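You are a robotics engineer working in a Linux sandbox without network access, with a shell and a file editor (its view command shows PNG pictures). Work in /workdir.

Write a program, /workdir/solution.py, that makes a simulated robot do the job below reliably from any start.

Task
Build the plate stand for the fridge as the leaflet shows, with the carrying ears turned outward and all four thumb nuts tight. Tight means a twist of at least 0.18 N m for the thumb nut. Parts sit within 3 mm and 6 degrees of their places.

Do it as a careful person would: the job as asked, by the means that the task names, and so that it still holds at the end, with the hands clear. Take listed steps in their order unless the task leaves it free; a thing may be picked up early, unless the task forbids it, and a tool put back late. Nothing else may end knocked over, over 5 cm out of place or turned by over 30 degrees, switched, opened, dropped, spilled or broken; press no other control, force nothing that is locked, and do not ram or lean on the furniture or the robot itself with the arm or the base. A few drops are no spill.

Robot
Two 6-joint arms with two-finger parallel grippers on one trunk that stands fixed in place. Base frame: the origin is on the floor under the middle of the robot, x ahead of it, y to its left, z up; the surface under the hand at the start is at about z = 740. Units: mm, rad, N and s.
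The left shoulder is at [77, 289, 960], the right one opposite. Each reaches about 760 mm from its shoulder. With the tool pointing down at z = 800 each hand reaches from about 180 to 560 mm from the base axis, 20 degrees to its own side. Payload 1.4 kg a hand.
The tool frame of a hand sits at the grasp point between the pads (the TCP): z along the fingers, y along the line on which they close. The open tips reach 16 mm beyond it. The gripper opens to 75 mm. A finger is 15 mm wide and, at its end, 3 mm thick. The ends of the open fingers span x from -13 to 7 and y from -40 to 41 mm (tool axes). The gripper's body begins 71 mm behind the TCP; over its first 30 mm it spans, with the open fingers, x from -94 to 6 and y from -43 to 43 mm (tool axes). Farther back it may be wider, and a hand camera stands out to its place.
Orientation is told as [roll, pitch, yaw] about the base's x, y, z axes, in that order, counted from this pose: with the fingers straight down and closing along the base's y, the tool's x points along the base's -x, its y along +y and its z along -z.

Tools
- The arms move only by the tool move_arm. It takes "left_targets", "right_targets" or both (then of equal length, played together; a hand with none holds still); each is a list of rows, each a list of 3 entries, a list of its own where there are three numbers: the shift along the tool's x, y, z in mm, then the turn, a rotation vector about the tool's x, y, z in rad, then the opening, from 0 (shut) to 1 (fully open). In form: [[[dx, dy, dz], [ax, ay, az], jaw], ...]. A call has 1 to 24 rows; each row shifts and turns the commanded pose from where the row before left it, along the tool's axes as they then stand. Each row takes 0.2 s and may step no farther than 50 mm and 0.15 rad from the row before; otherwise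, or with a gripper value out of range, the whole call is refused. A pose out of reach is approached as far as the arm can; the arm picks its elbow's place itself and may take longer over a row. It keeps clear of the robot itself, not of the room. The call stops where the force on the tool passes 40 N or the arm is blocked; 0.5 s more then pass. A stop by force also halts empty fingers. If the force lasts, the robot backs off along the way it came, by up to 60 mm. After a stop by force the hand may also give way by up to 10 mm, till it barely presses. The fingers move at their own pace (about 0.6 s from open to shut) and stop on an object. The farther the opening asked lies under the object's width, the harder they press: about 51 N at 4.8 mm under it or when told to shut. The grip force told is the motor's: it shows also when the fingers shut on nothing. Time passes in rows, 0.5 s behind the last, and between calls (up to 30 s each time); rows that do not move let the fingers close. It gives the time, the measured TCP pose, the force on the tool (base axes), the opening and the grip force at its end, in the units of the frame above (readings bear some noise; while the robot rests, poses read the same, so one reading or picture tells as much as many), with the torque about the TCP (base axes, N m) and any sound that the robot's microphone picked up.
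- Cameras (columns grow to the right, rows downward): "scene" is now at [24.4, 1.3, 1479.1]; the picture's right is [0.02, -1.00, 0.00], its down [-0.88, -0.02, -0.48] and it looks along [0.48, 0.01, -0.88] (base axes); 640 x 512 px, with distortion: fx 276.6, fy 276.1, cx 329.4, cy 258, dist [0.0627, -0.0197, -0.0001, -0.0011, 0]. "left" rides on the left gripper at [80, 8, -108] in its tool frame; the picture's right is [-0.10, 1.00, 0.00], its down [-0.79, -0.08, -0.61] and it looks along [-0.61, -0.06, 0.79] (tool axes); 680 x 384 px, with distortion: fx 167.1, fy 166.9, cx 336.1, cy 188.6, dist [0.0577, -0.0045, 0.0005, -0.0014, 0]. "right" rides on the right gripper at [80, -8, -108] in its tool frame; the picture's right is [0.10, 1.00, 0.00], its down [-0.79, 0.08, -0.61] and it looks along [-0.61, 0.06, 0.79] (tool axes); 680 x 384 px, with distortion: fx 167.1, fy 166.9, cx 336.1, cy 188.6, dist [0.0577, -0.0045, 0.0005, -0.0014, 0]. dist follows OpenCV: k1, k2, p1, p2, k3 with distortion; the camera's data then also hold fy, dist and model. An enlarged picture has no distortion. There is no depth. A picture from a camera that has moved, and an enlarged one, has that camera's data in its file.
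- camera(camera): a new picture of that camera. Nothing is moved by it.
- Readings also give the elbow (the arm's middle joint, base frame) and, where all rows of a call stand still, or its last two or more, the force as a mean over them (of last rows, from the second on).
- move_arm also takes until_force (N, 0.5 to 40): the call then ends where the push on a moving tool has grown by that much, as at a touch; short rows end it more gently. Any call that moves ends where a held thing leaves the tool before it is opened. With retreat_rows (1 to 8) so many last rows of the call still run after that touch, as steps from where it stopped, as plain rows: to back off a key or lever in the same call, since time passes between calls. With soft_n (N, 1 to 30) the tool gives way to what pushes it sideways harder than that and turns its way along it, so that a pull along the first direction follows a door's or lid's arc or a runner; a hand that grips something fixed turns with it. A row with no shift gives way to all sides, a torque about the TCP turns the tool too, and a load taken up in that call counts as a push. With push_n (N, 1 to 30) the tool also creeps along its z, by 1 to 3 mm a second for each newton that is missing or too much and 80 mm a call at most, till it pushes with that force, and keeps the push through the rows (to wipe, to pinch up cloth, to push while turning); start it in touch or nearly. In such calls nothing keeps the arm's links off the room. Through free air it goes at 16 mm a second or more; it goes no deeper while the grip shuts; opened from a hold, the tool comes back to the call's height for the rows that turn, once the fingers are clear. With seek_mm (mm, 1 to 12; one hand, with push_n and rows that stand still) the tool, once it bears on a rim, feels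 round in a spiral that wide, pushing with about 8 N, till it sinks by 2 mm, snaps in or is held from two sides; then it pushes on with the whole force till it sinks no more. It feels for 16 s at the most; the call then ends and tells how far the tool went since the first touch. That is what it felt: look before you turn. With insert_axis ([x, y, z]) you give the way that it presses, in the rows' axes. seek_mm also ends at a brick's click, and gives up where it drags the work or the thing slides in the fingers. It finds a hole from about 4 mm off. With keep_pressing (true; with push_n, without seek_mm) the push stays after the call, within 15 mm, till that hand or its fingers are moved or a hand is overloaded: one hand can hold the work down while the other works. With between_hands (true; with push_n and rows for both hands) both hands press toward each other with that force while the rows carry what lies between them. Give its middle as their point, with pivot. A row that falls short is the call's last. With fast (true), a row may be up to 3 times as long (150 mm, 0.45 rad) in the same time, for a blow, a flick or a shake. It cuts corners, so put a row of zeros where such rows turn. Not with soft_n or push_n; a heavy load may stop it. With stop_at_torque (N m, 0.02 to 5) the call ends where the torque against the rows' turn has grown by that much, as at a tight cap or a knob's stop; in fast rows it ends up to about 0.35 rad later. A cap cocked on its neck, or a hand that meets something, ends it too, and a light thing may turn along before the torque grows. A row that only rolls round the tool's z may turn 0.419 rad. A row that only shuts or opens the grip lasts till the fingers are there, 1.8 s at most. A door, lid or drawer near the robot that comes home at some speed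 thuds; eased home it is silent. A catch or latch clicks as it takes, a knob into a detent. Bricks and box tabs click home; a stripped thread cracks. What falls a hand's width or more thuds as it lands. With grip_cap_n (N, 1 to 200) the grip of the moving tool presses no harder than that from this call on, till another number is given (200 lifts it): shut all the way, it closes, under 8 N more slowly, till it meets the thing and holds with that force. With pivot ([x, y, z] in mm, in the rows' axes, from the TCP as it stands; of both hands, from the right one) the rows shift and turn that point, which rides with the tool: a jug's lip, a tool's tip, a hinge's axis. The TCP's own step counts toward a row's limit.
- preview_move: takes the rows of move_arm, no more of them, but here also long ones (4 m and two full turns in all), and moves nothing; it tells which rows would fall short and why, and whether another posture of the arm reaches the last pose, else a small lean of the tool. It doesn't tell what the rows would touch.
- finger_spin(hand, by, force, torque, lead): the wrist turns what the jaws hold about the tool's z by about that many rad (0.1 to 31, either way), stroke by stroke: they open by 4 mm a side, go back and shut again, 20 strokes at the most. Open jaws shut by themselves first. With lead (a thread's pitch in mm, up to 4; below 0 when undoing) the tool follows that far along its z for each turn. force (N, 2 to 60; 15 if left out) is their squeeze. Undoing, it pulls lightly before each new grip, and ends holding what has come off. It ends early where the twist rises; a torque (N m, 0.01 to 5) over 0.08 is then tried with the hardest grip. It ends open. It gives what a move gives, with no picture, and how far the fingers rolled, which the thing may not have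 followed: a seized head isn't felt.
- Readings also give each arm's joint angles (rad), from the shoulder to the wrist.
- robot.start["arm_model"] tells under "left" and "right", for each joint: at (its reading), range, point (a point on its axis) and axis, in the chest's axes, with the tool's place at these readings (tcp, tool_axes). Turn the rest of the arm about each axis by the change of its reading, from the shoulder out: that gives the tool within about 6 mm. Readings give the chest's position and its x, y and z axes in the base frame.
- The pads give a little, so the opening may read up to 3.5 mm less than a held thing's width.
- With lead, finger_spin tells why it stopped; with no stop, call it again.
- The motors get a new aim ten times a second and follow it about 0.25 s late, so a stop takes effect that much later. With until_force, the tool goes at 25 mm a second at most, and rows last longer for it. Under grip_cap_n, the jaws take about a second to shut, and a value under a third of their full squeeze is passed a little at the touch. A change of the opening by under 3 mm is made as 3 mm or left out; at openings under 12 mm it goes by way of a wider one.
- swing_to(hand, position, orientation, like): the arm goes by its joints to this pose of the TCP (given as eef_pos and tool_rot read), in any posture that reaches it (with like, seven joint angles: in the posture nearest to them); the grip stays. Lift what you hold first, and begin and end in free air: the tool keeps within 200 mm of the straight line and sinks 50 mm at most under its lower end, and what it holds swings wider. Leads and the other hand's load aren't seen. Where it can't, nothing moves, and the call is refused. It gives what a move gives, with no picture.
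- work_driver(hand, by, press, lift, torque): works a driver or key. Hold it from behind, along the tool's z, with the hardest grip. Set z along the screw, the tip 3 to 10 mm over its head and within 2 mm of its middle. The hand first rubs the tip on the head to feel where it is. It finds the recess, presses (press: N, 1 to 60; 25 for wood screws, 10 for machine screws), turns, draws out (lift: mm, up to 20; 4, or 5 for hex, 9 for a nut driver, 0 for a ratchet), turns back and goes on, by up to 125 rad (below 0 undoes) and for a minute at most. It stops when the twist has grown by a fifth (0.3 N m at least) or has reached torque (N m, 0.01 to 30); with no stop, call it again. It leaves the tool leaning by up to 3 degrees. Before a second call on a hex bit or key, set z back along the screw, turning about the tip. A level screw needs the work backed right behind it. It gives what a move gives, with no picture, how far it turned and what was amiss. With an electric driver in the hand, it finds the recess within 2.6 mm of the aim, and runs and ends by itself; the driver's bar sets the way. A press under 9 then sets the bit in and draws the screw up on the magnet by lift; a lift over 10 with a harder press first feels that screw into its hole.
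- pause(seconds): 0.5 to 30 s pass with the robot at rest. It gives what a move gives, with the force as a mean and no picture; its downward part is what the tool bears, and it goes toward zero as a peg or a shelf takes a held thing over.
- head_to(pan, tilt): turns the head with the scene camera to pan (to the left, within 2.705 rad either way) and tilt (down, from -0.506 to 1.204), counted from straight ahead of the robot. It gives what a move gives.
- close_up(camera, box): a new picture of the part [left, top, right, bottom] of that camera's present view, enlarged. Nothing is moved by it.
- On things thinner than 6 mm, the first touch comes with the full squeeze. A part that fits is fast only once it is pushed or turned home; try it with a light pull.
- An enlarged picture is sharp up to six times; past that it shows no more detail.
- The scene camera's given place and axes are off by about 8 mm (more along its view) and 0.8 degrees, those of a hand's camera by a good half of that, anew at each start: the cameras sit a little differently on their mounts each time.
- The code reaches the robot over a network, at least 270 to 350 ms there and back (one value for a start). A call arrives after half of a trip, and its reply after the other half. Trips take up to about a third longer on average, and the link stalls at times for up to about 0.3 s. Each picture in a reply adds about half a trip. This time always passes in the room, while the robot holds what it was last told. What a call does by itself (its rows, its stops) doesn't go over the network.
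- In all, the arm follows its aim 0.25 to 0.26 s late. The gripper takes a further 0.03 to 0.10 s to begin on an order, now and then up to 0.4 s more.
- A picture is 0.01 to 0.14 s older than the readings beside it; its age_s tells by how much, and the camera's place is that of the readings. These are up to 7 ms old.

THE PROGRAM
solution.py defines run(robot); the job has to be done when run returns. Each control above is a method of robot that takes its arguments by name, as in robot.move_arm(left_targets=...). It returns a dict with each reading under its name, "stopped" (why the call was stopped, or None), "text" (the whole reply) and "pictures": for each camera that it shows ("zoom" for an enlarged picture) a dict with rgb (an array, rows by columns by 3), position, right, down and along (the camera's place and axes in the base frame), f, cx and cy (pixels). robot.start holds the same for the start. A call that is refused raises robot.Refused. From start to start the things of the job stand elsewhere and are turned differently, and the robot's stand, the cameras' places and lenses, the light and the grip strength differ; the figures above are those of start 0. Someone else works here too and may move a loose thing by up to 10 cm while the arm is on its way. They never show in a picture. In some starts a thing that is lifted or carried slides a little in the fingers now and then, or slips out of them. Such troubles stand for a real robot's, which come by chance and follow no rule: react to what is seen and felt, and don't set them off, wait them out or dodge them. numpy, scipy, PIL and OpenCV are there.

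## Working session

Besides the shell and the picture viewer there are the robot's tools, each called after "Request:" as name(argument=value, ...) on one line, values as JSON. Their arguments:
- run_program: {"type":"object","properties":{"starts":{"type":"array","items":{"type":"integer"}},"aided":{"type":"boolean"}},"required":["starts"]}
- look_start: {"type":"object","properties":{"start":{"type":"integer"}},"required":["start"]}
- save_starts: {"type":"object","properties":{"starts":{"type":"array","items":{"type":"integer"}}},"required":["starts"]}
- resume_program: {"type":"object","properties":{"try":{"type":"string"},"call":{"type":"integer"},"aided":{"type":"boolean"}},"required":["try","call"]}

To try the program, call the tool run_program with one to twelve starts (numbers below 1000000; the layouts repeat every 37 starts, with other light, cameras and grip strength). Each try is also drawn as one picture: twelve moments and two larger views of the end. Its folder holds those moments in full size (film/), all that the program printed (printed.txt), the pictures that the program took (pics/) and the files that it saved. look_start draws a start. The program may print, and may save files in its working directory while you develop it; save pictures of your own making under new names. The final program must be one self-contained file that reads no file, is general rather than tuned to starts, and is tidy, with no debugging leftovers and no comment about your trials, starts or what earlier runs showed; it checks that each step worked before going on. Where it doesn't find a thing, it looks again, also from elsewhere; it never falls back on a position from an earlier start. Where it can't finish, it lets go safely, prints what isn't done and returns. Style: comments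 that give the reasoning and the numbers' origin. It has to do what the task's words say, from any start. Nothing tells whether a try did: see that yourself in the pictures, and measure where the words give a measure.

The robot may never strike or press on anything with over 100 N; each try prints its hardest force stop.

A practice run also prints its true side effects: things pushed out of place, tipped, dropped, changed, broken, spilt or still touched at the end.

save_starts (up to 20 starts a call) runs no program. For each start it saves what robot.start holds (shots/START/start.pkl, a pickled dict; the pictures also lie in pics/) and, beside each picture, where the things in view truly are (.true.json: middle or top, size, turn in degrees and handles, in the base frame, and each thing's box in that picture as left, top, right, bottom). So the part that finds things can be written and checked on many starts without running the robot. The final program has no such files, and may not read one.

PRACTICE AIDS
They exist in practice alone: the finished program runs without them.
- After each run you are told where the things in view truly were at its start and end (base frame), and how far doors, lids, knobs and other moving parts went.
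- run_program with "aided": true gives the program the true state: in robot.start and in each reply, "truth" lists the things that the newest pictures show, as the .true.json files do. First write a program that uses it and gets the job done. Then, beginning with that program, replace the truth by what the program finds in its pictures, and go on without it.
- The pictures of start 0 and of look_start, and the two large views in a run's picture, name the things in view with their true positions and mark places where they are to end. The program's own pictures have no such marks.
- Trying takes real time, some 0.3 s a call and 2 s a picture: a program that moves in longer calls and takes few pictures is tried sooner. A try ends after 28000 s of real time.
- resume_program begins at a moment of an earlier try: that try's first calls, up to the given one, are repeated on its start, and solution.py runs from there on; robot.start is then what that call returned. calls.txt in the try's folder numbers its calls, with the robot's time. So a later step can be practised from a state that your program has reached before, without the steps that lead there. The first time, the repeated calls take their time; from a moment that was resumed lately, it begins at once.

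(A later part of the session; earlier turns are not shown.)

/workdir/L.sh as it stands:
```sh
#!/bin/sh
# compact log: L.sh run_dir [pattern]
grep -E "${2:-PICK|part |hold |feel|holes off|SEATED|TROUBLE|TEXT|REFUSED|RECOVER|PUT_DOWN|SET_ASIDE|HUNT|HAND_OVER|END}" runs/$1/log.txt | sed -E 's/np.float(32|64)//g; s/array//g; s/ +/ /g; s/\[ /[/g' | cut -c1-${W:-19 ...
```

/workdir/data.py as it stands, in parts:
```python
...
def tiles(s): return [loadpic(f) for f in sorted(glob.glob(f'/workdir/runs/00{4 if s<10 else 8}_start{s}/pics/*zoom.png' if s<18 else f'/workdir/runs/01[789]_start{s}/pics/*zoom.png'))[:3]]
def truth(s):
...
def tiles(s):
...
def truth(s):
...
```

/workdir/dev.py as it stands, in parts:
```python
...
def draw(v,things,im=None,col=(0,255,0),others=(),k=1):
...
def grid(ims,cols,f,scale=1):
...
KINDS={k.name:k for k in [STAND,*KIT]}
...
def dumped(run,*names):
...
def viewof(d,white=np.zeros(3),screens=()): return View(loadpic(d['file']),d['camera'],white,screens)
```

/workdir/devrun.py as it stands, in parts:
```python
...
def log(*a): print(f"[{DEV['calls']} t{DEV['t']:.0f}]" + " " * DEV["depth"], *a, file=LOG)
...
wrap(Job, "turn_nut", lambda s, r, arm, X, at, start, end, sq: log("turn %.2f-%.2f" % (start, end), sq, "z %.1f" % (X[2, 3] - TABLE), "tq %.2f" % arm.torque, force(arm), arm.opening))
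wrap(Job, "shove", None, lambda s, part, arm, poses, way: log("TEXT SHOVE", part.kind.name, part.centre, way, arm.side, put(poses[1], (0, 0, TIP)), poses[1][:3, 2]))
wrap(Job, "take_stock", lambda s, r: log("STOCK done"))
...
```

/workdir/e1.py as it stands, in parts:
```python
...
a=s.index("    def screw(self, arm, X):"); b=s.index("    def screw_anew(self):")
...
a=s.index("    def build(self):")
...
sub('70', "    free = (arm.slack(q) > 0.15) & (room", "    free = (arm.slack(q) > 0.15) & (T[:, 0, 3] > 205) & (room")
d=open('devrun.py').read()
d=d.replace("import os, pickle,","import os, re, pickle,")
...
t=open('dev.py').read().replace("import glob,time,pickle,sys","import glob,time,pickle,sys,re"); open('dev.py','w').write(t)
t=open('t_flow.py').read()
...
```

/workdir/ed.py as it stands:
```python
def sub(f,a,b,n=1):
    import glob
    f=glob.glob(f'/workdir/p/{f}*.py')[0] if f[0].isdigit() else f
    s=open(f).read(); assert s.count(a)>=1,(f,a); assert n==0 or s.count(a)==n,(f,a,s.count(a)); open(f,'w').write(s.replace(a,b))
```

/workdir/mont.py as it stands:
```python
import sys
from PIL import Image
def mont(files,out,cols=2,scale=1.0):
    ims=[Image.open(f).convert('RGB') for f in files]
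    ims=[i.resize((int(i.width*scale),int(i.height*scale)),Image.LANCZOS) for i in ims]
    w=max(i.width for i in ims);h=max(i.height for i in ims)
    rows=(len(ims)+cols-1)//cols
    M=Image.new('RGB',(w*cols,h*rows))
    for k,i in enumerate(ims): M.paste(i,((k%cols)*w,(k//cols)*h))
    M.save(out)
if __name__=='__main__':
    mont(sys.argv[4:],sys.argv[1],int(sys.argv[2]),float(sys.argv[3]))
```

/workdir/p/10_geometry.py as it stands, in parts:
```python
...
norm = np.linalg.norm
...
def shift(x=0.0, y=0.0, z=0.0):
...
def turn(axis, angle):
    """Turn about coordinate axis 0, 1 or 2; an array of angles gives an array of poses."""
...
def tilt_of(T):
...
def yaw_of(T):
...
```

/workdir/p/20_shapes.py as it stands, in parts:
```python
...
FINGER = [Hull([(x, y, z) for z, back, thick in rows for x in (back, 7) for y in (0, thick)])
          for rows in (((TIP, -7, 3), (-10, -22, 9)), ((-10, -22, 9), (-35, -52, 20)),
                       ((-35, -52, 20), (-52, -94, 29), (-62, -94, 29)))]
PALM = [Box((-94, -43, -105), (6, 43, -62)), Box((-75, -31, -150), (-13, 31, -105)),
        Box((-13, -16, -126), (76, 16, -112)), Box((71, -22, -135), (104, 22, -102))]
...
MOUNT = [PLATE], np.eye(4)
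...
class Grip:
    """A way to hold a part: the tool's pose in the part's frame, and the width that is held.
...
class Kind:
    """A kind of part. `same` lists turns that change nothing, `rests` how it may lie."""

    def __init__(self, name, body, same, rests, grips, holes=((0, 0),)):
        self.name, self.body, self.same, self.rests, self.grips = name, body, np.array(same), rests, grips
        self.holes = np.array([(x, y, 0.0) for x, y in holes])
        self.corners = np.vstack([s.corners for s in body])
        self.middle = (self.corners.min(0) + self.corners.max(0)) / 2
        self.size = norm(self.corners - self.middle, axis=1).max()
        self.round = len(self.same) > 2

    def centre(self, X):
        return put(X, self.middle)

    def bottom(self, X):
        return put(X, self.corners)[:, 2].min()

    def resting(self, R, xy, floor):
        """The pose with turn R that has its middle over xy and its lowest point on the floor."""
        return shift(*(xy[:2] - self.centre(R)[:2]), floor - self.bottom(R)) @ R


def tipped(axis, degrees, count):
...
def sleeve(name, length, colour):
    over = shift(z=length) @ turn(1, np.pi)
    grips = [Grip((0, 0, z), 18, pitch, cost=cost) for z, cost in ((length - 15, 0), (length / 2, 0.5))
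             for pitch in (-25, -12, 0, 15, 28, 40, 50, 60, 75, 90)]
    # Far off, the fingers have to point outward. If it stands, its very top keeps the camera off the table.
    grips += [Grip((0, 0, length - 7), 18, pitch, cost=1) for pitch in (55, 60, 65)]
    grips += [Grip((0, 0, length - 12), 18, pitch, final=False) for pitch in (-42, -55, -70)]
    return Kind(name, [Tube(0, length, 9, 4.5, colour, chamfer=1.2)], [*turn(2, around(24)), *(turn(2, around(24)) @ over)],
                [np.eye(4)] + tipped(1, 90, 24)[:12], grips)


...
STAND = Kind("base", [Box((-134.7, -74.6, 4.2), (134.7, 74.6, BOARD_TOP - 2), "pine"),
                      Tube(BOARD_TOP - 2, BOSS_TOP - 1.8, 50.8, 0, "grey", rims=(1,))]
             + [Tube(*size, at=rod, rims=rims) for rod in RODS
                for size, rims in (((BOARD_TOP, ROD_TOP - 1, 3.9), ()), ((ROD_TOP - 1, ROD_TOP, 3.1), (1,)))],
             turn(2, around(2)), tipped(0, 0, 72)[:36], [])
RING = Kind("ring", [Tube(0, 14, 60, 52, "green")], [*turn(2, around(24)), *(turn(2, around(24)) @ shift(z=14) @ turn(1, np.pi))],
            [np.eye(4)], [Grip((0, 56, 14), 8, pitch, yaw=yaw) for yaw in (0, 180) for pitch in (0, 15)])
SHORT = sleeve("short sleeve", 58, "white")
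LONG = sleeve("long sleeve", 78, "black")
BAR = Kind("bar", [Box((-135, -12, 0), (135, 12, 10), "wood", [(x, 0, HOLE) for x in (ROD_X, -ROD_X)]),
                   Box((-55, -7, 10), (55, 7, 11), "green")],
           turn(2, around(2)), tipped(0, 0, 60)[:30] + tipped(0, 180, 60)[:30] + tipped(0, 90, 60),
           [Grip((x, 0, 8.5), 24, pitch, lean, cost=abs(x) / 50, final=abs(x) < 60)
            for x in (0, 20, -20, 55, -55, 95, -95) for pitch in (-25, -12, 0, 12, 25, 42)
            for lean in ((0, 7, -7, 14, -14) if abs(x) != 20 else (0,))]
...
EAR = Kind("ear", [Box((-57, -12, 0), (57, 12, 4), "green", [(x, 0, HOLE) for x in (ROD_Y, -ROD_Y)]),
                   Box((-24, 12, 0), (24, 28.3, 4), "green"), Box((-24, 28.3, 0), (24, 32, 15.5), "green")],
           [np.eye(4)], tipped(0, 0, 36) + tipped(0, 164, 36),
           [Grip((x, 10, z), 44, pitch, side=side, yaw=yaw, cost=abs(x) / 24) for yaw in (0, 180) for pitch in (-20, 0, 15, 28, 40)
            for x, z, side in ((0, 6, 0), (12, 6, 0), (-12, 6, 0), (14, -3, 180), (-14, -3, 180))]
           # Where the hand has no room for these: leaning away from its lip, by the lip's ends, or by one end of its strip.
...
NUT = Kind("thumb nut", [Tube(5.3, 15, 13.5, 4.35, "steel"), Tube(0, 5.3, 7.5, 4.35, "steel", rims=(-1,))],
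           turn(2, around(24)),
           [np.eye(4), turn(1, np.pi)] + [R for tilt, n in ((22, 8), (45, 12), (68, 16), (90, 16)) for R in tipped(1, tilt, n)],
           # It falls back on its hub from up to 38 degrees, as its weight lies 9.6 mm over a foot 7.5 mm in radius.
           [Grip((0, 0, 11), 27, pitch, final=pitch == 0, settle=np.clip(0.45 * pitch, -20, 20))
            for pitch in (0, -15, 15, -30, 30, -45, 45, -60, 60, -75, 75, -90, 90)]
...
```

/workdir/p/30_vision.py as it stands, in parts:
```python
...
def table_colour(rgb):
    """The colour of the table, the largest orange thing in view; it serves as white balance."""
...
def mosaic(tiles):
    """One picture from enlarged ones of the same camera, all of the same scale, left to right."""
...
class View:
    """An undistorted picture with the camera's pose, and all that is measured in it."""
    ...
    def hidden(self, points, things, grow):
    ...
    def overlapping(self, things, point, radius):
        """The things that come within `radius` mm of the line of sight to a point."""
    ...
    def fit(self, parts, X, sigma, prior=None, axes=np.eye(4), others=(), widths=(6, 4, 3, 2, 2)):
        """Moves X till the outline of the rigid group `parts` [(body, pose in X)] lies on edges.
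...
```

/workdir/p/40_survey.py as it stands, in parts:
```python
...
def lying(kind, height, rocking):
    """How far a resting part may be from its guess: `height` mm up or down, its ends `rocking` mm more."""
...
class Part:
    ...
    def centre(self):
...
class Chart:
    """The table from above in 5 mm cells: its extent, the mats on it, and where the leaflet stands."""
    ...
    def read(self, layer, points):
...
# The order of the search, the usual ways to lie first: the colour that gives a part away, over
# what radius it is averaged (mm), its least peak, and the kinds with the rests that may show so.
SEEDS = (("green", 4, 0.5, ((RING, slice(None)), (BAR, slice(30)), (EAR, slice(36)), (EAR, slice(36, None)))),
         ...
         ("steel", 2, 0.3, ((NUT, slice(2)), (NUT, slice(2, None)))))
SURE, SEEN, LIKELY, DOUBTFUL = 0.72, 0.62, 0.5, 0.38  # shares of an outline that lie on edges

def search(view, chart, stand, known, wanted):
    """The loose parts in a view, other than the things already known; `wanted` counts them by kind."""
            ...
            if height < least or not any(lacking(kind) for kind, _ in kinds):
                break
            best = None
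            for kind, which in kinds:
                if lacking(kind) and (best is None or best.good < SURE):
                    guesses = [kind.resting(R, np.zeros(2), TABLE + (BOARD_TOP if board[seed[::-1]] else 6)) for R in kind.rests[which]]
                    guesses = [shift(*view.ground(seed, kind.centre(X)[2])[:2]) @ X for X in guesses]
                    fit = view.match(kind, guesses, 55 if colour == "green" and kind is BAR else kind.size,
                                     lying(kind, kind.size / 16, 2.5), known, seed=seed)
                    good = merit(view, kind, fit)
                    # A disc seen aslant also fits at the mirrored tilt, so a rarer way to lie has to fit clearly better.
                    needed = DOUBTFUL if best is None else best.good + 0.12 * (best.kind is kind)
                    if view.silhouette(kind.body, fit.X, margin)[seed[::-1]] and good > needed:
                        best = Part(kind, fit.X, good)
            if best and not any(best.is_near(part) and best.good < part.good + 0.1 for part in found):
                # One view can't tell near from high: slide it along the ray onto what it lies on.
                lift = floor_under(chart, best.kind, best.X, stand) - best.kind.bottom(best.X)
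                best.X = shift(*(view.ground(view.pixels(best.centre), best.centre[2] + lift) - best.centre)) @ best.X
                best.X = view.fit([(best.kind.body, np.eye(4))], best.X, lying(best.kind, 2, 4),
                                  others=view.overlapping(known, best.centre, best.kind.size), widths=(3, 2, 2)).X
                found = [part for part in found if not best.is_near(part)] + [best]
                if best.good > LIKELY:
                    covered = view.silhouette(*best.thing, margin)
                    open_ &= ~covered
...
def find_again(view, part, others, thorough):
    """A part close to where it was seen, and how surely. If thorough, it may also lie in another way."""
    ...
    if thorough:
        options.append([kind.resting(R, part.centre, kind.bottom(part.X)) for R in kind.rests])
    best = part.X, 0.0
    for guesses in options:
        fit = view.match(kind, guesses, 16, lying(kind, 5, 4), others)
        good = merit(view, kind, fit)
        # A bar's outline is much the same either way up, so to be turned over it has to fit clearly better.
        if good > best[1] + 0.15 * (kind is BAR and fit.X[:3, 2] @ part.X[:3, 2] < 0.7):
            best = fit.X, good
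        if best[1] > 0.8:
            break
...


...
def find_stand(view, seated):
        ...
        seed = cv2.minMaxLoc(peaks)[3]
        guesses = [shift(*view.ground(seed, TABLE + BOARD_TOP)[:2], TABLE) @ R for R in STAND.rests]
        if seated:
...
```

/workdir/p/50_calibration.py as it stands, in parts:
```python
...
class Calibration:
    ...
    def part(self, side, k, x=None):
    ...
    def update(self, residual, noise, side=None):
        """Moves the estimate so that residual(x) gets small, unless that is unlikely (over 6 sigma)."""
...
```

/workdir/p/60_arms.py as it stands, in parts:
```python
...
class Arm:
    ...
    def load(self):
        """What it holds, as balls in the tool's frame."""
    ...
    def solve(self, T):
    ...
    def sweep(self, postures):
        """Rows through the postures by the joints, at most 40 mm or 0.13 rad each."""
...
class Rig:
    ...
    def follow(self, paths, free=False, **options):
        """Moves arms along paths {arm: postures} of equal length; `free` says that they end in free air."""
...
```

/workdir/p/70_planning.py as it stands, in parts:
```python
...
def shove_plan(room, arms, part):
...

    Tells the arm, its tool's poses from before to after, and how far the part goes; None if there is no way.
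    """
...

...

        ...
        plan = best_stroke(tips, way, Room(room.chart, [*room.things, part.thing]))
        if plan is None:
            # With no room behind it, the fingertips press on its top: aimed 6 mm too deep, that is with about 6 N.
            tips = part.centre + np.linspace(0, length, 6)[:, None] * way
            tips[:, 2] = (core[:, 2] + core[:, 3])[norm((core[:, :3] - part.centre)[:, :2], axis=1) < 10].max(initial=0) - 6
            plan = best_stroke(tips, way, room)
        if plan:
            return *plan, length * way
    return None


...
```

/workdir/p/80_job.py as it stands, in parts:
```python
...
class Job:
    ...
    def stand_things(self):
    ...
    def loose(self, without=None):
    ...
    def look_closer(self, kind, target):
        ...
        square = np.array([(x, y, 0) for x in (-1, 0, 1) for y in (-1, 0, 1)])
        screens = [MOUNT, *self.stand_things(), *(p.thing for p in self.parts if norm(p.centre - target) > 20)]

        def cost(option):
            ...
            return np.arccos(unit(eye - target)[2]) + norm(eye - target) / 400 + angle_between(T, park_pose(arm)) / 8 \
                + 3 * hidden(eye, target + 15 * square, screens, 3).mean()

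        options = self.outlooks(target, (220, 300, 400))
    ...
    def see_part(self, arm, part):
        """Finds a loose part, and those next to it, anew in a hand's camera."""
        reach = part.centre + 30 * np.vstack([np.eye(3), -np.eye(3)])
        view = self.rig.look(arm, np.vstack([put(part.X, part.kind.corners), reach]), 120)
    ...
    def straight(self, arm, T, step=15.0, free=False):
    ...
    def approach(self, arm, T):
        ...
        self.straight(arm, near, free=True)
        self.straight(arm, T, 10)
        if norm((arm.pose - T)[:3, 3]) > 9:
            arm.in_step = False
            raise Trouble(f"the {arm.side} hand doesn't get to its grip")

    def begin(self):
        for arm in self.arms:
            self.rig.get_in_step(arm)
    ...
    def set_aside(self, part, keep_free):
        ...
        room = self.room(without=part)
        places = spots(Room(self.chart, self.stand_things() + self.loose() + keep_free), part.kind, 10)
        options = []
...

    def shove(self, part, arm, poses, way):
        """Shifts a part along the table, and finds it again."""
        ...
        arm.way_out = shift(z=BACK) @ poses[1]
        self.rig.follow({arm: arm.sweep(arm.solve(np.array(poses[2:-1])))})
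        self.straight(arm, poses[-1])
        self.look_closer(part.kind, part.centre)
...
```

```bash
cd /workdir; for s in 58 66 68; do echo "== $s"; W=190 ./L.sh 028_start$s "TROUBLE|CLOSER|STOCK|TEXT|PICK|part |HUNT|PUT_DOWN|CARRY" | head -32; done
```

```text
== 58
[25 t74] HUNT
[28 t84] CLOSER [200. 320. 740.] [('ba', 174, 179, 753, 91, 0.78)]
[28 t84] STOCK done
[28 t84] TEXT fetch bar [174.37 179.52 753.95] True 0.7781408429145813
[28 t84] TEXT plan True
[28 t84] TEXT SHOVE bar [174.37 179.52 753.95] [35. -60.62 0. ] left [174.37 179.52 760.09] [-0.15 0.26 -0.96]
[34 t112] CLOSER [209.37 118.9 753.95] []
[34 t112] TEXT fetch bar [363. 311.91 761.75] False 0.9698113203048706
[34 t112] PICK left bar [363. 311.91 761.75]
[36 t128] part bar [377.08 316.01 761.08] moved [14.08 4.1 -0.67] tilt 1 0.99 
[41 t138] PUT_DOWN
== 66
[25 t67] HUNT
[27 t71] CLOSER [495. 0. 740.] []
[29 t77] CLOSER [200. -320. 740.] [('th', 248, -339, 756, 1, 0.89)]
[29 t77] HUNT
[31 t82] CLOSER [200. -160. 740.] [('th', 254, -128, 753, 3, 1.0), ('th', 254, -339, 755, 3, 0.89), ('th', 170, -112, 748, 8, 0.8)]
[31 t82] STOCK done
[31 t82] PICK left thumb nut [170.38 -112.49 748.6 ]
[36 t104] part thumb nut [171.96 -115.44 748.36] moved [1.59 -2.95 -0.24] tilt 10 0.91 
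[41 t112] PUT_DOWN
[48 t130] CARRY_STAND
[68 t180] TEXT fetch ear [188.36 284.3 761.38] False 0.8181818127632141
[68 t180] PICK left ear [188.36 284.3 761.38]
[68 t180] TROUBLE in pick the ear can't be taken as it lies [0.35 0.44 0. 0. 0. 0.5 ]
[71 t180] TEXT fetch ear [188.34 284.32 761.33] False 0.8099173307418823
[71 t180] PICK left ear [188.34 284.32 761.33]
[71 t180] TROUBLE in pick the ear can't be taken as it lies [0.33 0.36 0. 0. 0.5 0.5 ]
[74 t180] TEXT fetch ear [188.34 284.35 761.21] False 0.8181818127632141
[74 t180] PICK left ear [188.34 284.35 761.21]
[74 t180] TROUBLE in pick the ear can't be taken as it lies [0.35 0.31 0. 0. 0.33 0.5 ]
[77 t180] TEXT fetch ear [188.31 284.34 761.26] False 0.8016529083251953
[77 t180] PICK left ear [188.31 284.34 761.26]
[77 t180] TROUBLE in pick the ear can't be taken as it lies [0.35 0.21 0. 0. 0.36 0.41]
[80 t180] TEXT fetch ear [188.31 284.31 761.3 ] False 0.7933884263038635
[80 t180] PICK left ear [188.31 284.31 761.3 ]
[80 t180] TROUBLE in pick the ear can't be taken as it lies [0.35 0.31 0. 0. 0. 0.4 ]
[83 t180] TEXT fetch ear [188.32 284.33 761.29] False 0.8264462947845459
[83 t180] PICK left ear [188.32 284.33 761.29]
[83 t180] TROUBLE in pick the ear can't be taken as it lies [0.35 0.41 0. 0. 0. 0.5 ]
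[83 t180] TROUBLE GIVE UP the ear can't be taken as it lies
== 68
[25 t73] STOCK done
[25 t73] TEXT fetch ear [214.22 388.12 763.6 ] False 0.6857143044471741
[25 t73] PICK left ear [214.22 388.12 763.6 ]
[28 t85] part ear [217.65 385.53 747.86] moved [3.43 -2.6 -15.74] tilt 172 0.67 
[28 t85] TROUBLE in pick the ear can't be taken as it lies [0.18 0.65 0.13 0.07 0.67]
[32 t92] TEXT fetch ear [217.65 385.53 747.86] True 0.6857143044471741
[32 t92] TEXT plan True
[32 t92] TEXT SHOVE ear [217.65 385.53 747.86] [26.81 -22.5 0. ] left [181.64 415.74 753. ] [-0.45 0.26 -0.85]
[38 t123] CLOSER [244.46 363.03 747.86] [('ea', 245, 385, 755, 162, 0.79), ('ea', 301, 236, 759, 12, 0.78)]
[38 t123] TEXT fetch ear [245.73 385.2 755.05] True 0.7888888716697693
[38 t123] PICK left ear [245.73 385.2 755.05]
[38 t123] TROUBLE in pick the ear can't be taken as it lies [0.18 0.78 0.46 0.23 0.39 0.45]
[42 t132] TEXT fetch ear [245.73 385.2 755.05] True 0.7888888716697693
[42 t132] PICK left ear [245.73 385.2 755.05]
[42 t132] TROUBLE in pick the ear can't be taken as it lies [0.68 0.51 0.68 0.72 0.47 0.7 ]
[45 t132] TEXT fetch ear [245.73 385.2 755.05] True 0.7888888716697693
[45 t132] PICK left ear [245.73 385.2 755.05]
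[45 t132] TROUBLE in pick the ear can't be taken as it lies [0.68 0.55 0.68 0.72 0.47 0.7 ]
[48 t132] TEXT fetch ear [245.73 385.2 755.05] True 0.7888888716697693
[48 t132] PICK left ear [245.73 385.2 755.05]
[48 t132] TROUBLE in pick the ear can't be taken as it lies [0.72 0.45 0.68 0.66 0.53 0.66]
[51 t132] TEXT fetch ear [245.73 385.2 755.05] True 0.7888888716697693
[51 t132] PICK left ear [245.73 385.2 755.05]
[51 t132] TROUBLE in pick the ear can't be taken as it lies [0.68 0.53 0.68 0.72 0.47 0.7 ]
[54 t132] TEXT fetch ear [245.73 385.2 755.05] True 0.7888888716697693
[54 t132] PICK left ear [245.73 385.2 755.05]
[54 t132] TROUBLE in pick the ear can't be taken as it lies [0.68 0.5 0.68 0.72 0.47 0.7 ]
[54 t132] TROUBLE GIVE UP the ear can't be taken as it lies
```

```bash
cd /workdir; W=190 ./L.sh 028_start50 "TROUBLE|CLOSER|STOCK|TEXT|PICK|part |hold|HUNT|PUT_DOWN|CARRY" | head -24; for s in 64 65; do W=170 ./L.sh 028_start$s "TROUBLE|CLOSER|TEXT"; done; python3 mont.py tmp/m.png 3 0.9 runs/028_start58/ov/00{28,34}_closer.jpg runs/028_start68/ov/0028_part.jpg runs/028_start68/ov/0038_closer.jpg runs/028_start65/ov/*closer.jpg
```

```text
[25 t74] STOCK done
[25 t74] TEXT fetch bar [696.26 447.63 754.49] False 0.8151658773422241
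[25 t74] PICK left bar [696.26 447.63 754.49]
[28 t90] part bar [695.57 463.15 745.65] moved [-0.69 15.52 -8.84] tilt 3 0.59 
[28 t90] TROUBLE in pick the bar can't be taken as it lies [0.6 0.59 0.59 0.19 0.39]
[32 t97] TEXT fetch bar [695.57 463.15 745.65] True 0.8151658773422241
[32 t97] PICK left bar [695.57 463.15 745.65]
[34 t119] part bar [700.12 456.47 744.87] moved [4.55 -6.68 -0.78] tilt 2 0.71 
[36 t122] part bar [700.61 457. 744.33] moved [0.49 0.53 -0.54] tilt 1 0.81 
[38 t127] part bar [700.69 454.42 745.89] moved [0.08 -2.59 1.56] tilt 1 0.80 
[39 t132] TEXT STRAYED left [2.46 35.26 -30.55 9.96 10.95 4.68] [-0.44 1.24 0.75 0.49 1.09 -0.77] time: 131.7 | left_eef_pos: [658.4, 526.5, 793.9] | left_contact_force: [-0.7, 0.6, 1.0] | r
[43 t138] TROUBLE in pick the bar isn't in the hand as it should be [0.74 0.8 0.35 0.18 0.2 ]
[49 t147] TEXT fetch bar [735.67 475.14 745.63] False 0.842391312122345
[49 t147] PICK left bar [735.67 475.14 745.63]
[51 t170] part bar [737.44 478.91 745.78] moved [1.78 3.77 0.15] tilt 2 0.75 
[54 t178] TROUBLE in pick the bar isn't in the hand as it should be [0.66 0.66 0.75 0.21 0.17]
[60 t187] TEXT fetch bar [564.84 398. 761.91] False 0.9656652212142944
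[60 t187] PICK left bar [564.84 398. 761.91]
[61 t211] TEXT STRAYED left [3.64 27.5 -36.92 28.05 9.39 -7.65] [-0.02 1.12 0.71 1.28 1.75 -1.47] time: 210.6 | left_eef_pos: [571.1, 380.9, 838.3] | left_contact_force: [-1.9, 0.4, -0.4] | 
[64 t213] part bar [564.33 399.63 765.75] moved [-0.5 1.63 3.84] tilt 2 0.91 
[69 t222] hold left 23.0 good 0.96 n 163 vs grip [-5.03 0.25 -2.12 0.05 -0.15 0.3 ] 
[69 t222] PUT_DOWN
[72 t232] hold left 23.0 good 0.97 n 168 vs grip [-5.15 0.28 -3.2 -0.08 1.14 0.27] 
[25 t75] TEXT fetch thumb nut [188.03 -203.38 748.31] False 0.8158353567123413
[40 t110] TEXT fetch thumb nut [196.73 -275.07 755.75] False 0.7979592084884644
[42 t112] CLOSER [196.73 -275.07 755.75] [('th', 262, -192, 754, 3, 0.98), ('th', 188, -270, 756, 3, 0.92), ('th', 336, -358, 761, 93, 0.84)]
[42 t112] TEXT fetch thumb nut [188.34 -270.27 756.19] True 0.9200000166893005
[42 t112] TEXT plan True
[42 t112] TEXT SHOVE thumb nut [188.34 -270.27 756.19] [35. 0. 0.] right [188.34 -270.27 758.14] [-0.26 0.15 -0.96]
[49 t143] CLOSER [223.34 -270.27 756.19] [('th', 264, -192, 753, 2, 1.0), ('th', 191, -271, 749, 2, 0.89), ('th', 341, -355, 760, 86, 0.84)]
[27 t83] TEXT fetch thumb nut [470.33 -106.17 758.57] False 0.8679245114326477
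[30 t92] CLOSER [470.33 -106.17 758.57] [('th', 463, -106, 749, 42, 0.87), ('th', 454, -221, 750, 4, 0.85), ('th', 440, -321, 752, 1, 0.71)]
[30 t92] TEXT fetch thumb nut [463.58 -106.4 749.94] True 0.8679245114326477
[30 t92] TEXT plan True
[30 t92] TEXT SHOVE thumb nut [463.58 -106.4 749.94] [-32.89 11.97 0. ] right [489.89 -115.97 753. ] [0.36 0.62 -0.7 ]
[37 t120] CLOSER [430.69 -94.43 749.94] [('th', 434, -102, 746, 39, 1.0), ('th', 457, -219, 749, 4, 0.85), ('th', 440, -321, 752, 1, 0.71)]
```

View /workdir/tmp/m.png

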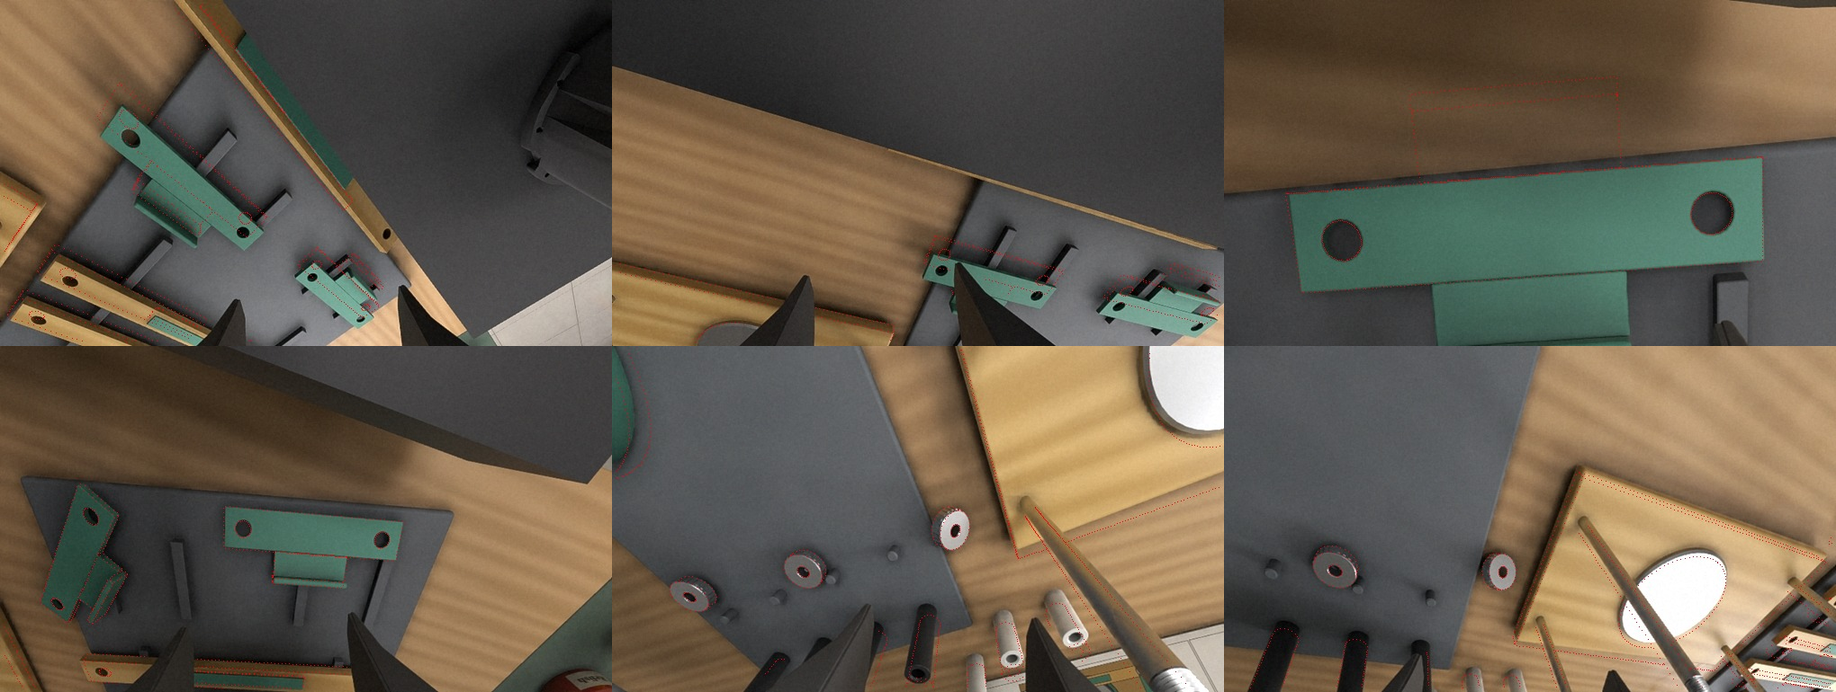

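```bash
cd /workdir; awk -F'[][ ]' '$2>=38 && $2<=44 || $2>=51 && $2<=54' runs/028_start50/log.txt | grep -v survey | cut -c1-200 | sed -E 's/ +/ /g'; python3 -c "
from data import *
print([(s,t.get('tilt')) for s in range(37) for t in truth(s) if 'ear' in t['name'] and t.get('tilt',0)>4])
print([(s,t.get('tilt')) for s in range(37) for t in truth(s) if ' bar' in t['name'] and t.get('tilt',0)>4])"; sed -n 24,62p p/60_arms.py; sed -n 107,126p p/60_arms.py;  python3 mont.py tmp/m.png 2 1 runs/028_start50/ov/00{38,51}_part.jpg
```

```text
[38 t127] part bar [700.69 454.42 745.89] moved [ 0.08 -2.59 1.56] tilt 1 0.80 
[39 t132] TEXT STRAYED left [ 2.46 35.26 -30.55 9.96 10.95 4.68] [-0.44 1.24 0.75 0.49 1.09 -0.77] time: 131.7 | left_eef_pos: [658.4, 526.5, 793.9] | left_contact_force: [-0.7, 0.6, 1.0
[41 t134] straight [652.68 529.87 786.3 ] off [ 0.2 -0.02 4.11] 0.4 deg F [-3.8 -1.4 1. ]
[42 t137] straight [652.36 529.55 756.37] off [1.44 2. 5.56] 0.6 deg F [-1.7 -0.2 2.7]
[43 t138] TROUBLE in pick the bar isn't in the hand as it should be [0.74 0.8 0.35 0.18 0.2 ]
[43 t138] RECOVER
[51 t170] part bar [737.44 478.91 745.78] moved [1.78 3.77 0.15] tilt 2 0.75 
[52 t174] straight [654.89 533.01 778.56] off [-1.07 0.4 0.43] 0.3 deg F [-3. -1.6 0.2]
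[53 t176] straight [672.8 539.5 755.89] off [ 1.06 -0.51 7.17] 0.4 deg F [-4.6 -1.3 1.4]
[54 t178] TROUBLE in pick the bar isn't in the hand as it should be [0.66 0.66 0.75 0.21 0.17]
[54 t178] RECOVER
[(1, 11), (2, 7), (3, 13), (3, 6), (6, 15), (8, 13), (9, 18), (12, 13), (13, 8), (14, 11), (14, 13), (16, 7), (16, 11), (17, 8), (19, 14), (22, 15), (23, 9), (23, 10), (28, 12), (29, 15), (30, 5), (30, 13), (31, 16), (31, 13), (32, 6), (32, 9), (33, 6), (34, 7), (35, 13), (36, 18), (36, 11)]
[(10, 9), (12, 180), (16, 10), (21, 26), (27, 29), (32, 7), (33, 7), (35, 5)]


class Arm:
    """One arm. Its postures are true joint angles: the readings plus the calibration's offsets.

    Friction lets a joint follow only when its command leads by some 10 mrad, and its weight makes
    it sag. So each command is set ahead by both, as learnt from where moves end. Since the joints
    stick and slip, the tool still ends about a millimetre off.
    """

    FRICTION = np.array([0.0055, 0.012, 0.012, 0.012, 0.010, 0.010])
    FINE = np.array([0.0005, 0.0005, 0.0005, 0.001, 0.001, 0.001])  # 0.2 mm at the tool

    def __init__(self, rig, side):
        self.rig, self.side, self.sign = rig, side, SIDES[side]
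        self.friction, self.sag, self.way = self.FRICTION.copy(), np.zeros(6), np.ones(6)
        self.aim, self.in_step = self.read, False  # the command, and whether it is exactly known
        self.jaw = FULL
        self.part = self.grip = self.hold = None  # what it holds, by which Grip, and the tool's pose in it
        self.way_out = None  # where the tool has to go, straight, before it is free to travel

    @property
    def read(self):
        # The pose is told more finely than the joints.
        q = np.delete(self.rig.state[self.side + "_joint angles"], 2)
        fine = inverse(self.sign, read_pose(self.rig.state, self.side))
        return fine if (abs(fine - q) < 0.005).all() else q

    @property
    def offsets(self):
        return self.rig.cal.part(self.side, 1)

    @property
    def q(self):
        return self.read + self.offsets

    @property
    def pose(self):
        return self.rig.cal.tool(self.side, self.read)
    def commands(self, path):
        """Commands for a path, each joint ahead by its lag; and which joints end it in a good slide."""
        out, at, run = [self.aim], self.read, np.zeros(6)
        for q in path - self.offsets:
            moving = abs(q - at) > self.FINE
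            way = np.where(moving, np.sign(q - at), self.way)
            run = run * (way == self.way) + moving * abs(q - at)
            at, self.way = np.where(moving, q, at), way
            out.append(np.where(moving, q + self.sag + way * self.friction, out[-1]).clip(LOW, HIGH))
        return np.array(out), run > 0.01

    def has_strayed(self):
        """In free air, whether it lies farther from its command than friction allows."""
        return (abs(self.aim - self.read - self.sag) > self.friction + 0.018).any()

    def learn(self, sliding):
        surprise = sliding * np.clip(self.aim - self.read - self.sag - self.way * self.friction, -0.008, 0.008)
        self.sag += 0.35 * surprise
        self.friction += 0.08 * self.way * surprise
```

View /workdir/tmp/m.png

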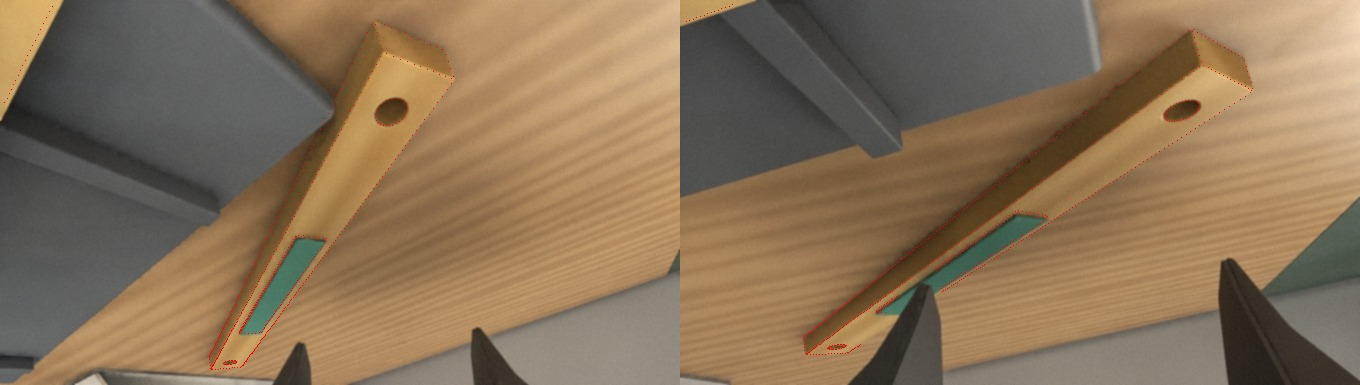

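```bash
cd /workdir; sed -n '/def slide/,$p' p/30_vision.py; cat > t_ear2.py <<'E'
from dev import *
def show(p): return '%.2f@%d,%d,%d y%d T%d'%(p.good,*p.centre,np.degrees(yaw_of(p.X)),np.degrees(tilt_of(p.X)))
tot=[]
for s in map(int,sys.argv[1:]):
    P=mosaic(tiles(s)); white=table_colour(P['rgb']); B,parts,ch=pickle.load(open(f'tmp/sv{s}.pkl','rb'))
    v=View(P,pickle.load(open(f'tmp/cam{s}.pkl','rb')),white,[MOUNT]); known=[(STAND.body,B)]; t0=time.time()
    found=search(v,Chart(v,known+[(KINDS[n].body,X) for n,X,g in parts]),B,known,{RING:1,EAR:2,BAR:4})
    for t in truth(s):
        k={'carrying ear':EAR,'plate bar':BAR}.get(t['name'])
        if k:
            p=min([p for p in found if p.kind is k],key=lambda p:norm(p.centre-t['centre'])); e=p.centre-t['centre']; dy=(np.degrees(yaw_of(p.X))-t['yaw']+90)%180-90; dt=np.degrees(tilt_of(p.X))-t.get('tilt',0)
            if k is EAR: tot.append((norm(e),abs(dy),abs(dt),p.good))
            if norm(e)>9 or abs(dy)>6 or abs(dt)>14 or p.good<.55: print(s,k.name,show(p),'true',t['centre'],t['yaw'],t.get('tilt'))
print(np.mean(tot,0),np.median(tot,0),time.time()-t0)
E
cat > ear.sh <<'E'
export OMP_NUM_THREADS=1; python3 t_ear2.py $(seq 0 18) > tmp/a.txt 2>&1 & python3 t_ear2.py $(seq 19 36) > tmp/b.txt 2>&1; wait; cat tmp/a.txt tmp/b.txt
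E
sh ear.sh
```

```text
    def slide(self, things, reach, seed=None):
        """The shift in pixels, up to `reach`, at which outline and colours match best, and how well.

        With a seed, only shifts count at which the things cover that pixel.
        """
        if self.strength is None:
            gx, gy = (cv2.GaussianBlur(g, (0, 0), 0.8) for g in self.slopes)
            M = np.array([norm(gx * np.cos(a) + gy * np.sin(a), axis=2) for a in around(16)[:8]])
            M = np.sqrt(np.minimum(M / 10, 1)) * self.free
            self.strength = [cv2.GaussianBlur(np.float32(m), (0, 0), 1.0) for m in (M - 0.7 * M.mean(0)).clip(0) * 2]

        def mean_crop(images, pixels):
            total = np.zeros((2 * reach + 1,) * 2, np.float32)
            for image, (x, y) in zip(images, (np.round(pixels).astype(int) - reach).tolist()):
                crop = image[max(y, 0):y + 2 * reach + 1, max(x, 0):x + 2 * reach + 1]
                total[max(-y, 0):max(-y, 0) + crop.shape[0], max(-x, 0):max(-x, 0) + crop.shape[1]] += crop
            return total / len(pixels)

        _, u, n = self.outline(things, gap=7)
        if len(u) < 12:
            return 0.0, np.zeros(2)
        bins = np.round(np.arctan2(n[:, 1], n[:, 0]) * 8 / np.pi).astype(int) % 8
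        score = mean_crop([self.strength[k] for k in bins], u)
        if seed is not None:
            score += cv2.fillConvexPoly(np.zeros_like(score), cv2.convexHull(np.int32(np.round(seed - u)) + reach), 1) - 1
        paint = self.paint(things)
        for colour, u in paint.items():
            score += 0.5 / len(paint) * mean_crop(itertools.repeat(self.colours[colour]), u)
        y, x = np.unravel_index(score.argmax(), score.shape)
        return score[y, x], np.array([x, y]) - reach

    def match(self, kind, guesses, reach, sigma, others=(), extra=(), seed=None):
        """The best fit of a resting part, from guesses that may be `reach` mm off sideways."""
        parts = [(kind.body, np.eye(4)), *extra]
        others = self.overlapping(others, kind.centre(guesses[0]), kind.size + reach)
        tried = []
        for X in guesses:
            centre = kind.centre(X)
            score, step = self.slide([(body, X @ Y) for body, Y in parts], int(min(reach * self.scale(centre), 150)), seed)
            tried.append((score, shift(*(self.ground(self.pixels(centre) + step, centre[2]) - centre)) @ X))
        # The larger the thing, the farther its ends lie off when its middle is right.
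        widths = [w for w in (12, 10, 8, 6) if w < 0.13 * kind.size * self.scale(centre)] + [4, 3, 2, 2]
        fits = [self.fit(parts, X, sigma, others=others, widths=widths) for _, X in sorted(tried, key=lambda t: -t[0])[:4]]
        for fit in fits:
            fit.colour = self.coloured([(body, fit.X @ Y) for body, Y in parts], others)
        return max(fits, key=lambda fit: fit.good + 0.5 * fit.colour)


2 bar 0.81@563,483,754 y103 T1 true [562.0, 479.0, 762.0] -78.0 0
3 bar 0.88@526,269,747 y91 T2 true [515.0, 266.0, 762.0] -90.0 0
6 ear 0.77@251,386,756 y110 T167 true [250.0, 387.0, 763.0] 111.0 15
7 bar 0.82@606,219,754 y85 T0 true [600.0, 218.0, 762.0] -95.0 0
8 bar 0.86@540,403,755 y99 T0 true [534.0, 402.0, 762.0] -81.0 0
9 bar 0.89@495,308,754 y95 T1 true [490.0, 306.0, 762.0] -85.0 0
11 bar 0.90@512,445,754 y92 T0 true [508.0, 442.0, 762.0] -88.0 0
17 bar 0.80@546,453,753 y102 T0 true [543.0, 449.0, 762.0] -78.0 0
18 bar 0.90@481,412,752 y88 T1 true [475.0, 408.0, 762.0] -92.0 0
[3.68 0.56 6.06 0.73] [3.09 0.35 1.19 0.73] 5.199275493621826
21 bar 0.98@377,317,761 y88 T0 true [170.0, 248.0, 751.0] 89.0 26
22 bar 0.75@605,456,748 y138 T1 true [600.0, 452.0, 755.0] -39.0 4
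23 bar 0.97@481,315,752 y85 T1 true [476.0, 312.0, 762.0] -95.0 0
27 bar 0.66@592,379,747 y121 T178 true [589.0, 382.0, 756.0] -56.0 29
28 bar 0.95@582,411,766 y64 T3 true [595.0, 422.0, 754.0] -116.0 4
31 ear 0.84@224,388,752 y100 T163 true [223.0, 389.0, 762.0] 100.0 16
33 bar 0.58@653,471,748 y149 T3 true [646.0, 470.0, 756.0] -29.0 7
34 bar 0.82@534,379,754 y95 T0 true [530.0, 377.0, 762.0] -85.0 0
[3.79 0.58 6.85 0.71] [3.39 0.38 0.9  0.71] 4.829567909240723
```

```bash
cd /workdir; grep -n "rests" p/[1-9]*.py | cut -c1-150; python3 - <<'E'
exec(open('ed.py').read())
sub('20','`rests` how it may lie."""','`rests` how it may lie, in groups from the usual to the rare."""')
sub('20','[np.eye(4)] + tipped(1, 90, 24)[:12], grips)','[[np.eye(4)], tipped(1, 90, 24)[:12]], grips)')
sub('20','tipped(0, 0, 72)[:36], [])','[tipped(0, 0, 72)[:36]], [])')
sub('20','''            [np.eye(4)], [Grip((0, 56, 14)''','''            [[np.eye(4)]], [Grip((0, 56, 14)''')
sub('20','tipped(0, 0, 60)[:30] + tipped(0, 180, 60)[:30] + tipped(0, 90, 60),','[tipped(0, 0, 60)[:30], tipped(0, 27, 60), tipped(0, 180, 60)[:30], tipped(0, 90, 60)],')
sub('20','tipped(0, 0, 36) + tipped(0, 164, 36),','[tipped(0, 0, 36), tipped(0, 15, 36) + tipped(0, -15, 36), tipped(0, 164, 36)],')
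sub('20','[np.eye(4), turn(1, np.pi)] + [R for tilt, n in ((22, 8), (45, 12), (68, 16), (90, 16)) for R in tipped(1, tilt, n)],','[[np.eye(4), turn(1, np.pi)], [R for tilt, n in ((22, 8), (45, 12), (68, 16), (90, 16)) for R in tipped(1, tilt, n)]],')
s=open('p/40_survey.py').read(); a=s.index('SEEDS = '); b=s.index('SURE, SEEN')
s=s[:a]+'''SEEDS = (("green", 4, 0.5, ((RING, 0), (BAR, 0), (EAR, 0), (EAR, 1), (BAR, 1), (EAR, 2))),
         ("black", 5, 0.6, ((LONG, 0), (LONG, 1))),
         ("white", 4, 0.5, ((SHORT, 0), (SHORT, 1))),
         ("pine", 7, 0.3, ((BAR, 2), (BAR, 3))),
         ("steel", 2, 0.3, ((NUT, 0), (NUT, 1))))
'''+s[b:]
open('p/40_survey.py','w').write(s)
sub('40','and the kinds with the rests that may show so','and the kinds with the group of rests that may show so')
sub('40','lying(kind, kind.size / 16, 2.5), known, seed=seed)','lying(kind, kind.size / 16, 2.5), [MOUNT, *known], seed=seed)')
sub('40','''                    needed = DOUBTFUL if best is None else best.good + 0.12 * (best.kind is kind)
''','''                    needed = DOUBTFUL if best is None else best.good + 0.12 * (best.kind is kind and (kind.round or tilt_of(fit.X) > 1.2))
''')
sub('40','others=view.overlapping(known, best.centre','others=view.overlapping([MOUNT, *known], best.centre')
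sub('40','''        options.append([kind.resting(R, part.centre, kind.bottom(part.X)) for R in kind.rests])
    best = part.X, 0.0
''','''        options += [[kind.resting(R, part.centre, kind.bottom(part.X)) for R in rests] for rests in kind.rests]
    best = part.X, 0.0
''')
sub('40','for R in STAND.rests]','for R in STAND.rests[0]]')
sub('40','''        # A bar's outline is much the same either way up, so to be turned over it has to fit clearly better.
        if good > best[1] + 0.15 * (kind is BAR and fit.X[:3, 2] @ part.X[:3, 2] < 0.7):
''','''        # A flat part's outline is much the same either way up, so to be turned over it has to fit clearly better.
        turned = kind is BAR and fit.X[:3, 2] @ part.X[:3, 2] < 0.7 or kind is EAR and tilt_of(fit.X) > 1.2 + tilt_of(best[0])
        if good > best[1] + 0.15 * turned:
''')
sub('80','''                + 3 * hidden(eye, target + 15 * square, screens, 3).mean()
''','''                + 3 * np.mean(hidden(eye, target + 15 * square, screens, 3) | hidden(eye, target + 50 * square, [MOUNT], 3))
''')
sub('80','screens = [MOUNT, *self.stand_things(), *(p.thing for p in self.parts if norm(p.centre - target) > 20)]','screens = self.stand_things() + [p.thing for p in self.parts if norm(p.centre - target) > 20]')
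sub('80','reach = part.centre + 30 * np.vstack','reach = part.centre + np.clip(0.7 * part.kind.size, 30, 45) * np.vstack')
sub('80','''        self.straight(arm, T, 10)
        if norm((arm.pose - T)[:3, 3]) > 9:
''','''        self.straight(arm, T, 10)
        miss = (T - arm.pose)[:3, 3]
        if 3.5 < norm(miss) < 12:
            # Stretched far out, the joints have more friction than was learnt.
            self.straight(arm, shift(*miss) @ T, 4)
        if norm((arm.pose - T)[:3, 3]) > 9:
''')
sub('80','self.loose() + keep_free), part.kind, 10)','self.loose() + keep_free), part.kind, 30)')
sub('80','def shove(self, part, arm, poses, way):','def shove(self, part, arm, poses, way, pressing):')
sub('80','''        self.rig.follow({arm: arm.sweep(arm.solve(np.array(poses[2:-1])))})
''','''        # The rows that stand still give a drag the time to bear on the part.
        path = np.vstack([[arm.q] * 6 * bool(pressing), arm.sweep(arm.solve(np.array(poses[2:-1])))][not pressing:])
        self.rig.follow({arm: path}, **pressing)
        arm.in_step = False
''')
sub('80','''        path = np.vstack([[arm.q] * 6 * bool(pressing), arm.sweep(arm.solve(np.array(poses[2:-1])))][not pressing:])
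        self.rig.follow({arm: path}, **pressing)
''','''        path = np.vstack([[arm.q] * 6, arm.sweep(arm.solve(np.array(poses[2:-1])))])
        self.rig.follow({arm: path}, **({"push_n": 7} if dragging else {}))
''')
sub('80','way, pressing):','way, dragging):')
sub('70','''        if plan is None:
            # With no room behind it, the fingertips press on its top: aimed 6 mm too deep, that is with about 6 N.
''','''        dragging = plan is None
        if dragging:
            # With no room behind it, the fingertips press on its top.
''')
sub('70','.max(initial=0) - 6','.max(initial=0) - 1')
sub('70','return *plan, length * way','return *plan, length * way, dragging')
sub('70','''Tells the arm, its tool's poses from before to after, and how far the part goes; None if there is no way.''','''Tells the arm, its tool's poses from before to after, how far the part goes, and whether it is
    dragged; None if there is no way.''')
s=open('devrun.py').read().replace("lambda s, part, arm, poses, way: log(\"TEXT SHOVE\",","lambda s, part, arm, poses, way, drag: log(\"TEXT SHOVE\", drag,"); open('devrun.py','w').write(s)
E
cat > t_e68.py <<'E'
from dev import *
def show(X,g,k): return '%.2f@%d,%d,%d y%d T%d'%(g,*k.centre(X),np.degrees(yaw_of(X)),np.degrees(tilt_of(X)))
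ims=[]
for run,name,kind,xy in (('028_start68','part',EAR,(220,389)),('028_start68','closer',EAR,(230,389)),('028_start58','closer',BAR,(170,200))):
    d=next(dumped(run,name)); side='left'; white=table_colour(cv2.imread(f'runs/{run}/pics/000_left.png')[...,::-1]); v=viewof(d,white,[(FINGER+PALM,X) for X in d['screens'][:0]])
    X=min([X for k,X in d['things'] if k is kind],key=lambda X:norm(X[:2,3]-xy)); t=time.time()
    Y,g=find_again(v,Part(kind,X),[MOUNT],True); print(show(X,0,kind),'->',show(Y,g,kind),time.time()-t); im=draw(v,[(kind.body,Y)])
    if name=='closer':
        B,parts,ch=pickle.load(open(f'tmp/sv{int(run[-2:])%37}.pkl','rb')); chart=Chart.__new__(Chart); chart.__dict__.update(ch)
        f=search(v,chart,B,[(STAND.body,B)],{kind:2}); print([show(p.X,p.good,kind) for p in f],time.time()-t); im=draw(v,[p.thing for p in f],im,col=(0,0,255))
    ims.append(im)
grid(ims,3,'tmp/m.png')
E
OMP_NUM_THREADS=1 python3 t_e68.py; sh ear.sh | grep -v "bar.*762.0\]"
```

```text
p/20_shapes.py:182:    """A kind of part. `same` lists turns that change nothing, `rests` how it may lie."""
p/20_shapes.py:184:    def __init__(self, name, body, same, rests, grips, holes=((0, 0),)):
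p/20_shapes.py:185:        self.name, self.body, self.same, self.rests, self.grips = name, body, np.array(same), rests, grips
p/40_survey.py:128:# what radius it is averaged (mm), its least peak, and the kinds with the rests that may show so.
p/40_survey.py:163:                    guesses = [kind.resting(R, np.zeros(2), TABLE + (BOARD_TOP if board[seed[::-1]] else 6)) for R in kind.rests[wh
p/40_survey.py:193:        options.append([kind.resting(R, part.centre, kind.bottom(part.X)) for R in kind.rests])
p/40_survey.py:240:        guesses = [shift(*view.ground(seed, TABLE + BOARD_TOP)[:2], TABLE) @ R for R in STAND.rests]
0.00@217,385,747 y-80 T171 -> 0.51@217,385,747 y-80 T171 3.3680849075317383
0.00@245,385,755 y99 T162 -> 0.82@243,385,759 y-79 T14 0.9330172538757324
['0.84@242,384,763 y-80 T19', '0.77@299,237,762 y-27 T14'] 4.729725122451782
0.00@174,179,753 y-91 T91 -> 0.48@174,190,752 y-91 T91 1.8262078762054443
['0.93@424,281,760 y88 T179', '0.72@167,242,749 y-91 T27'] 26.846418142318726
2 ear 0.62@287,441,770 y54 T18 true [291.0, 448.0, 762.0] -126.0 7
[3.69 0.54 2.07 0.74] [3.02 0.3  1.08 0.73] 5.490942716598511
21 bar 0.98@377,317,761 y88 T0 true [170.0, 248.0, 751.0] 89.0 26
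22 bar 0.75@605,456,748 y138 T1 true [600.0, 452.0, 755.0] -39.0 4
24 ear 0.73@228,379,765 y95 T14 true [228.0, 380.0, 764.0] -84.0 0
27 bar 0.66@592,379,747 y121 T178 true [589.0, 382.0, 756.0] -56.0 29
28 bar 0.95@582,411,766 y64 T3 true [595.0, 422.0, 754.0] -116.0 4
33 bar 0.58@653,471,748 y149 T3 true [646.0, 470.0, 756.0] -29.0 7
[3.55 0.56 1.95 0.73] [3.4  0.39 0.9  0.74] 6.049447298049927
```

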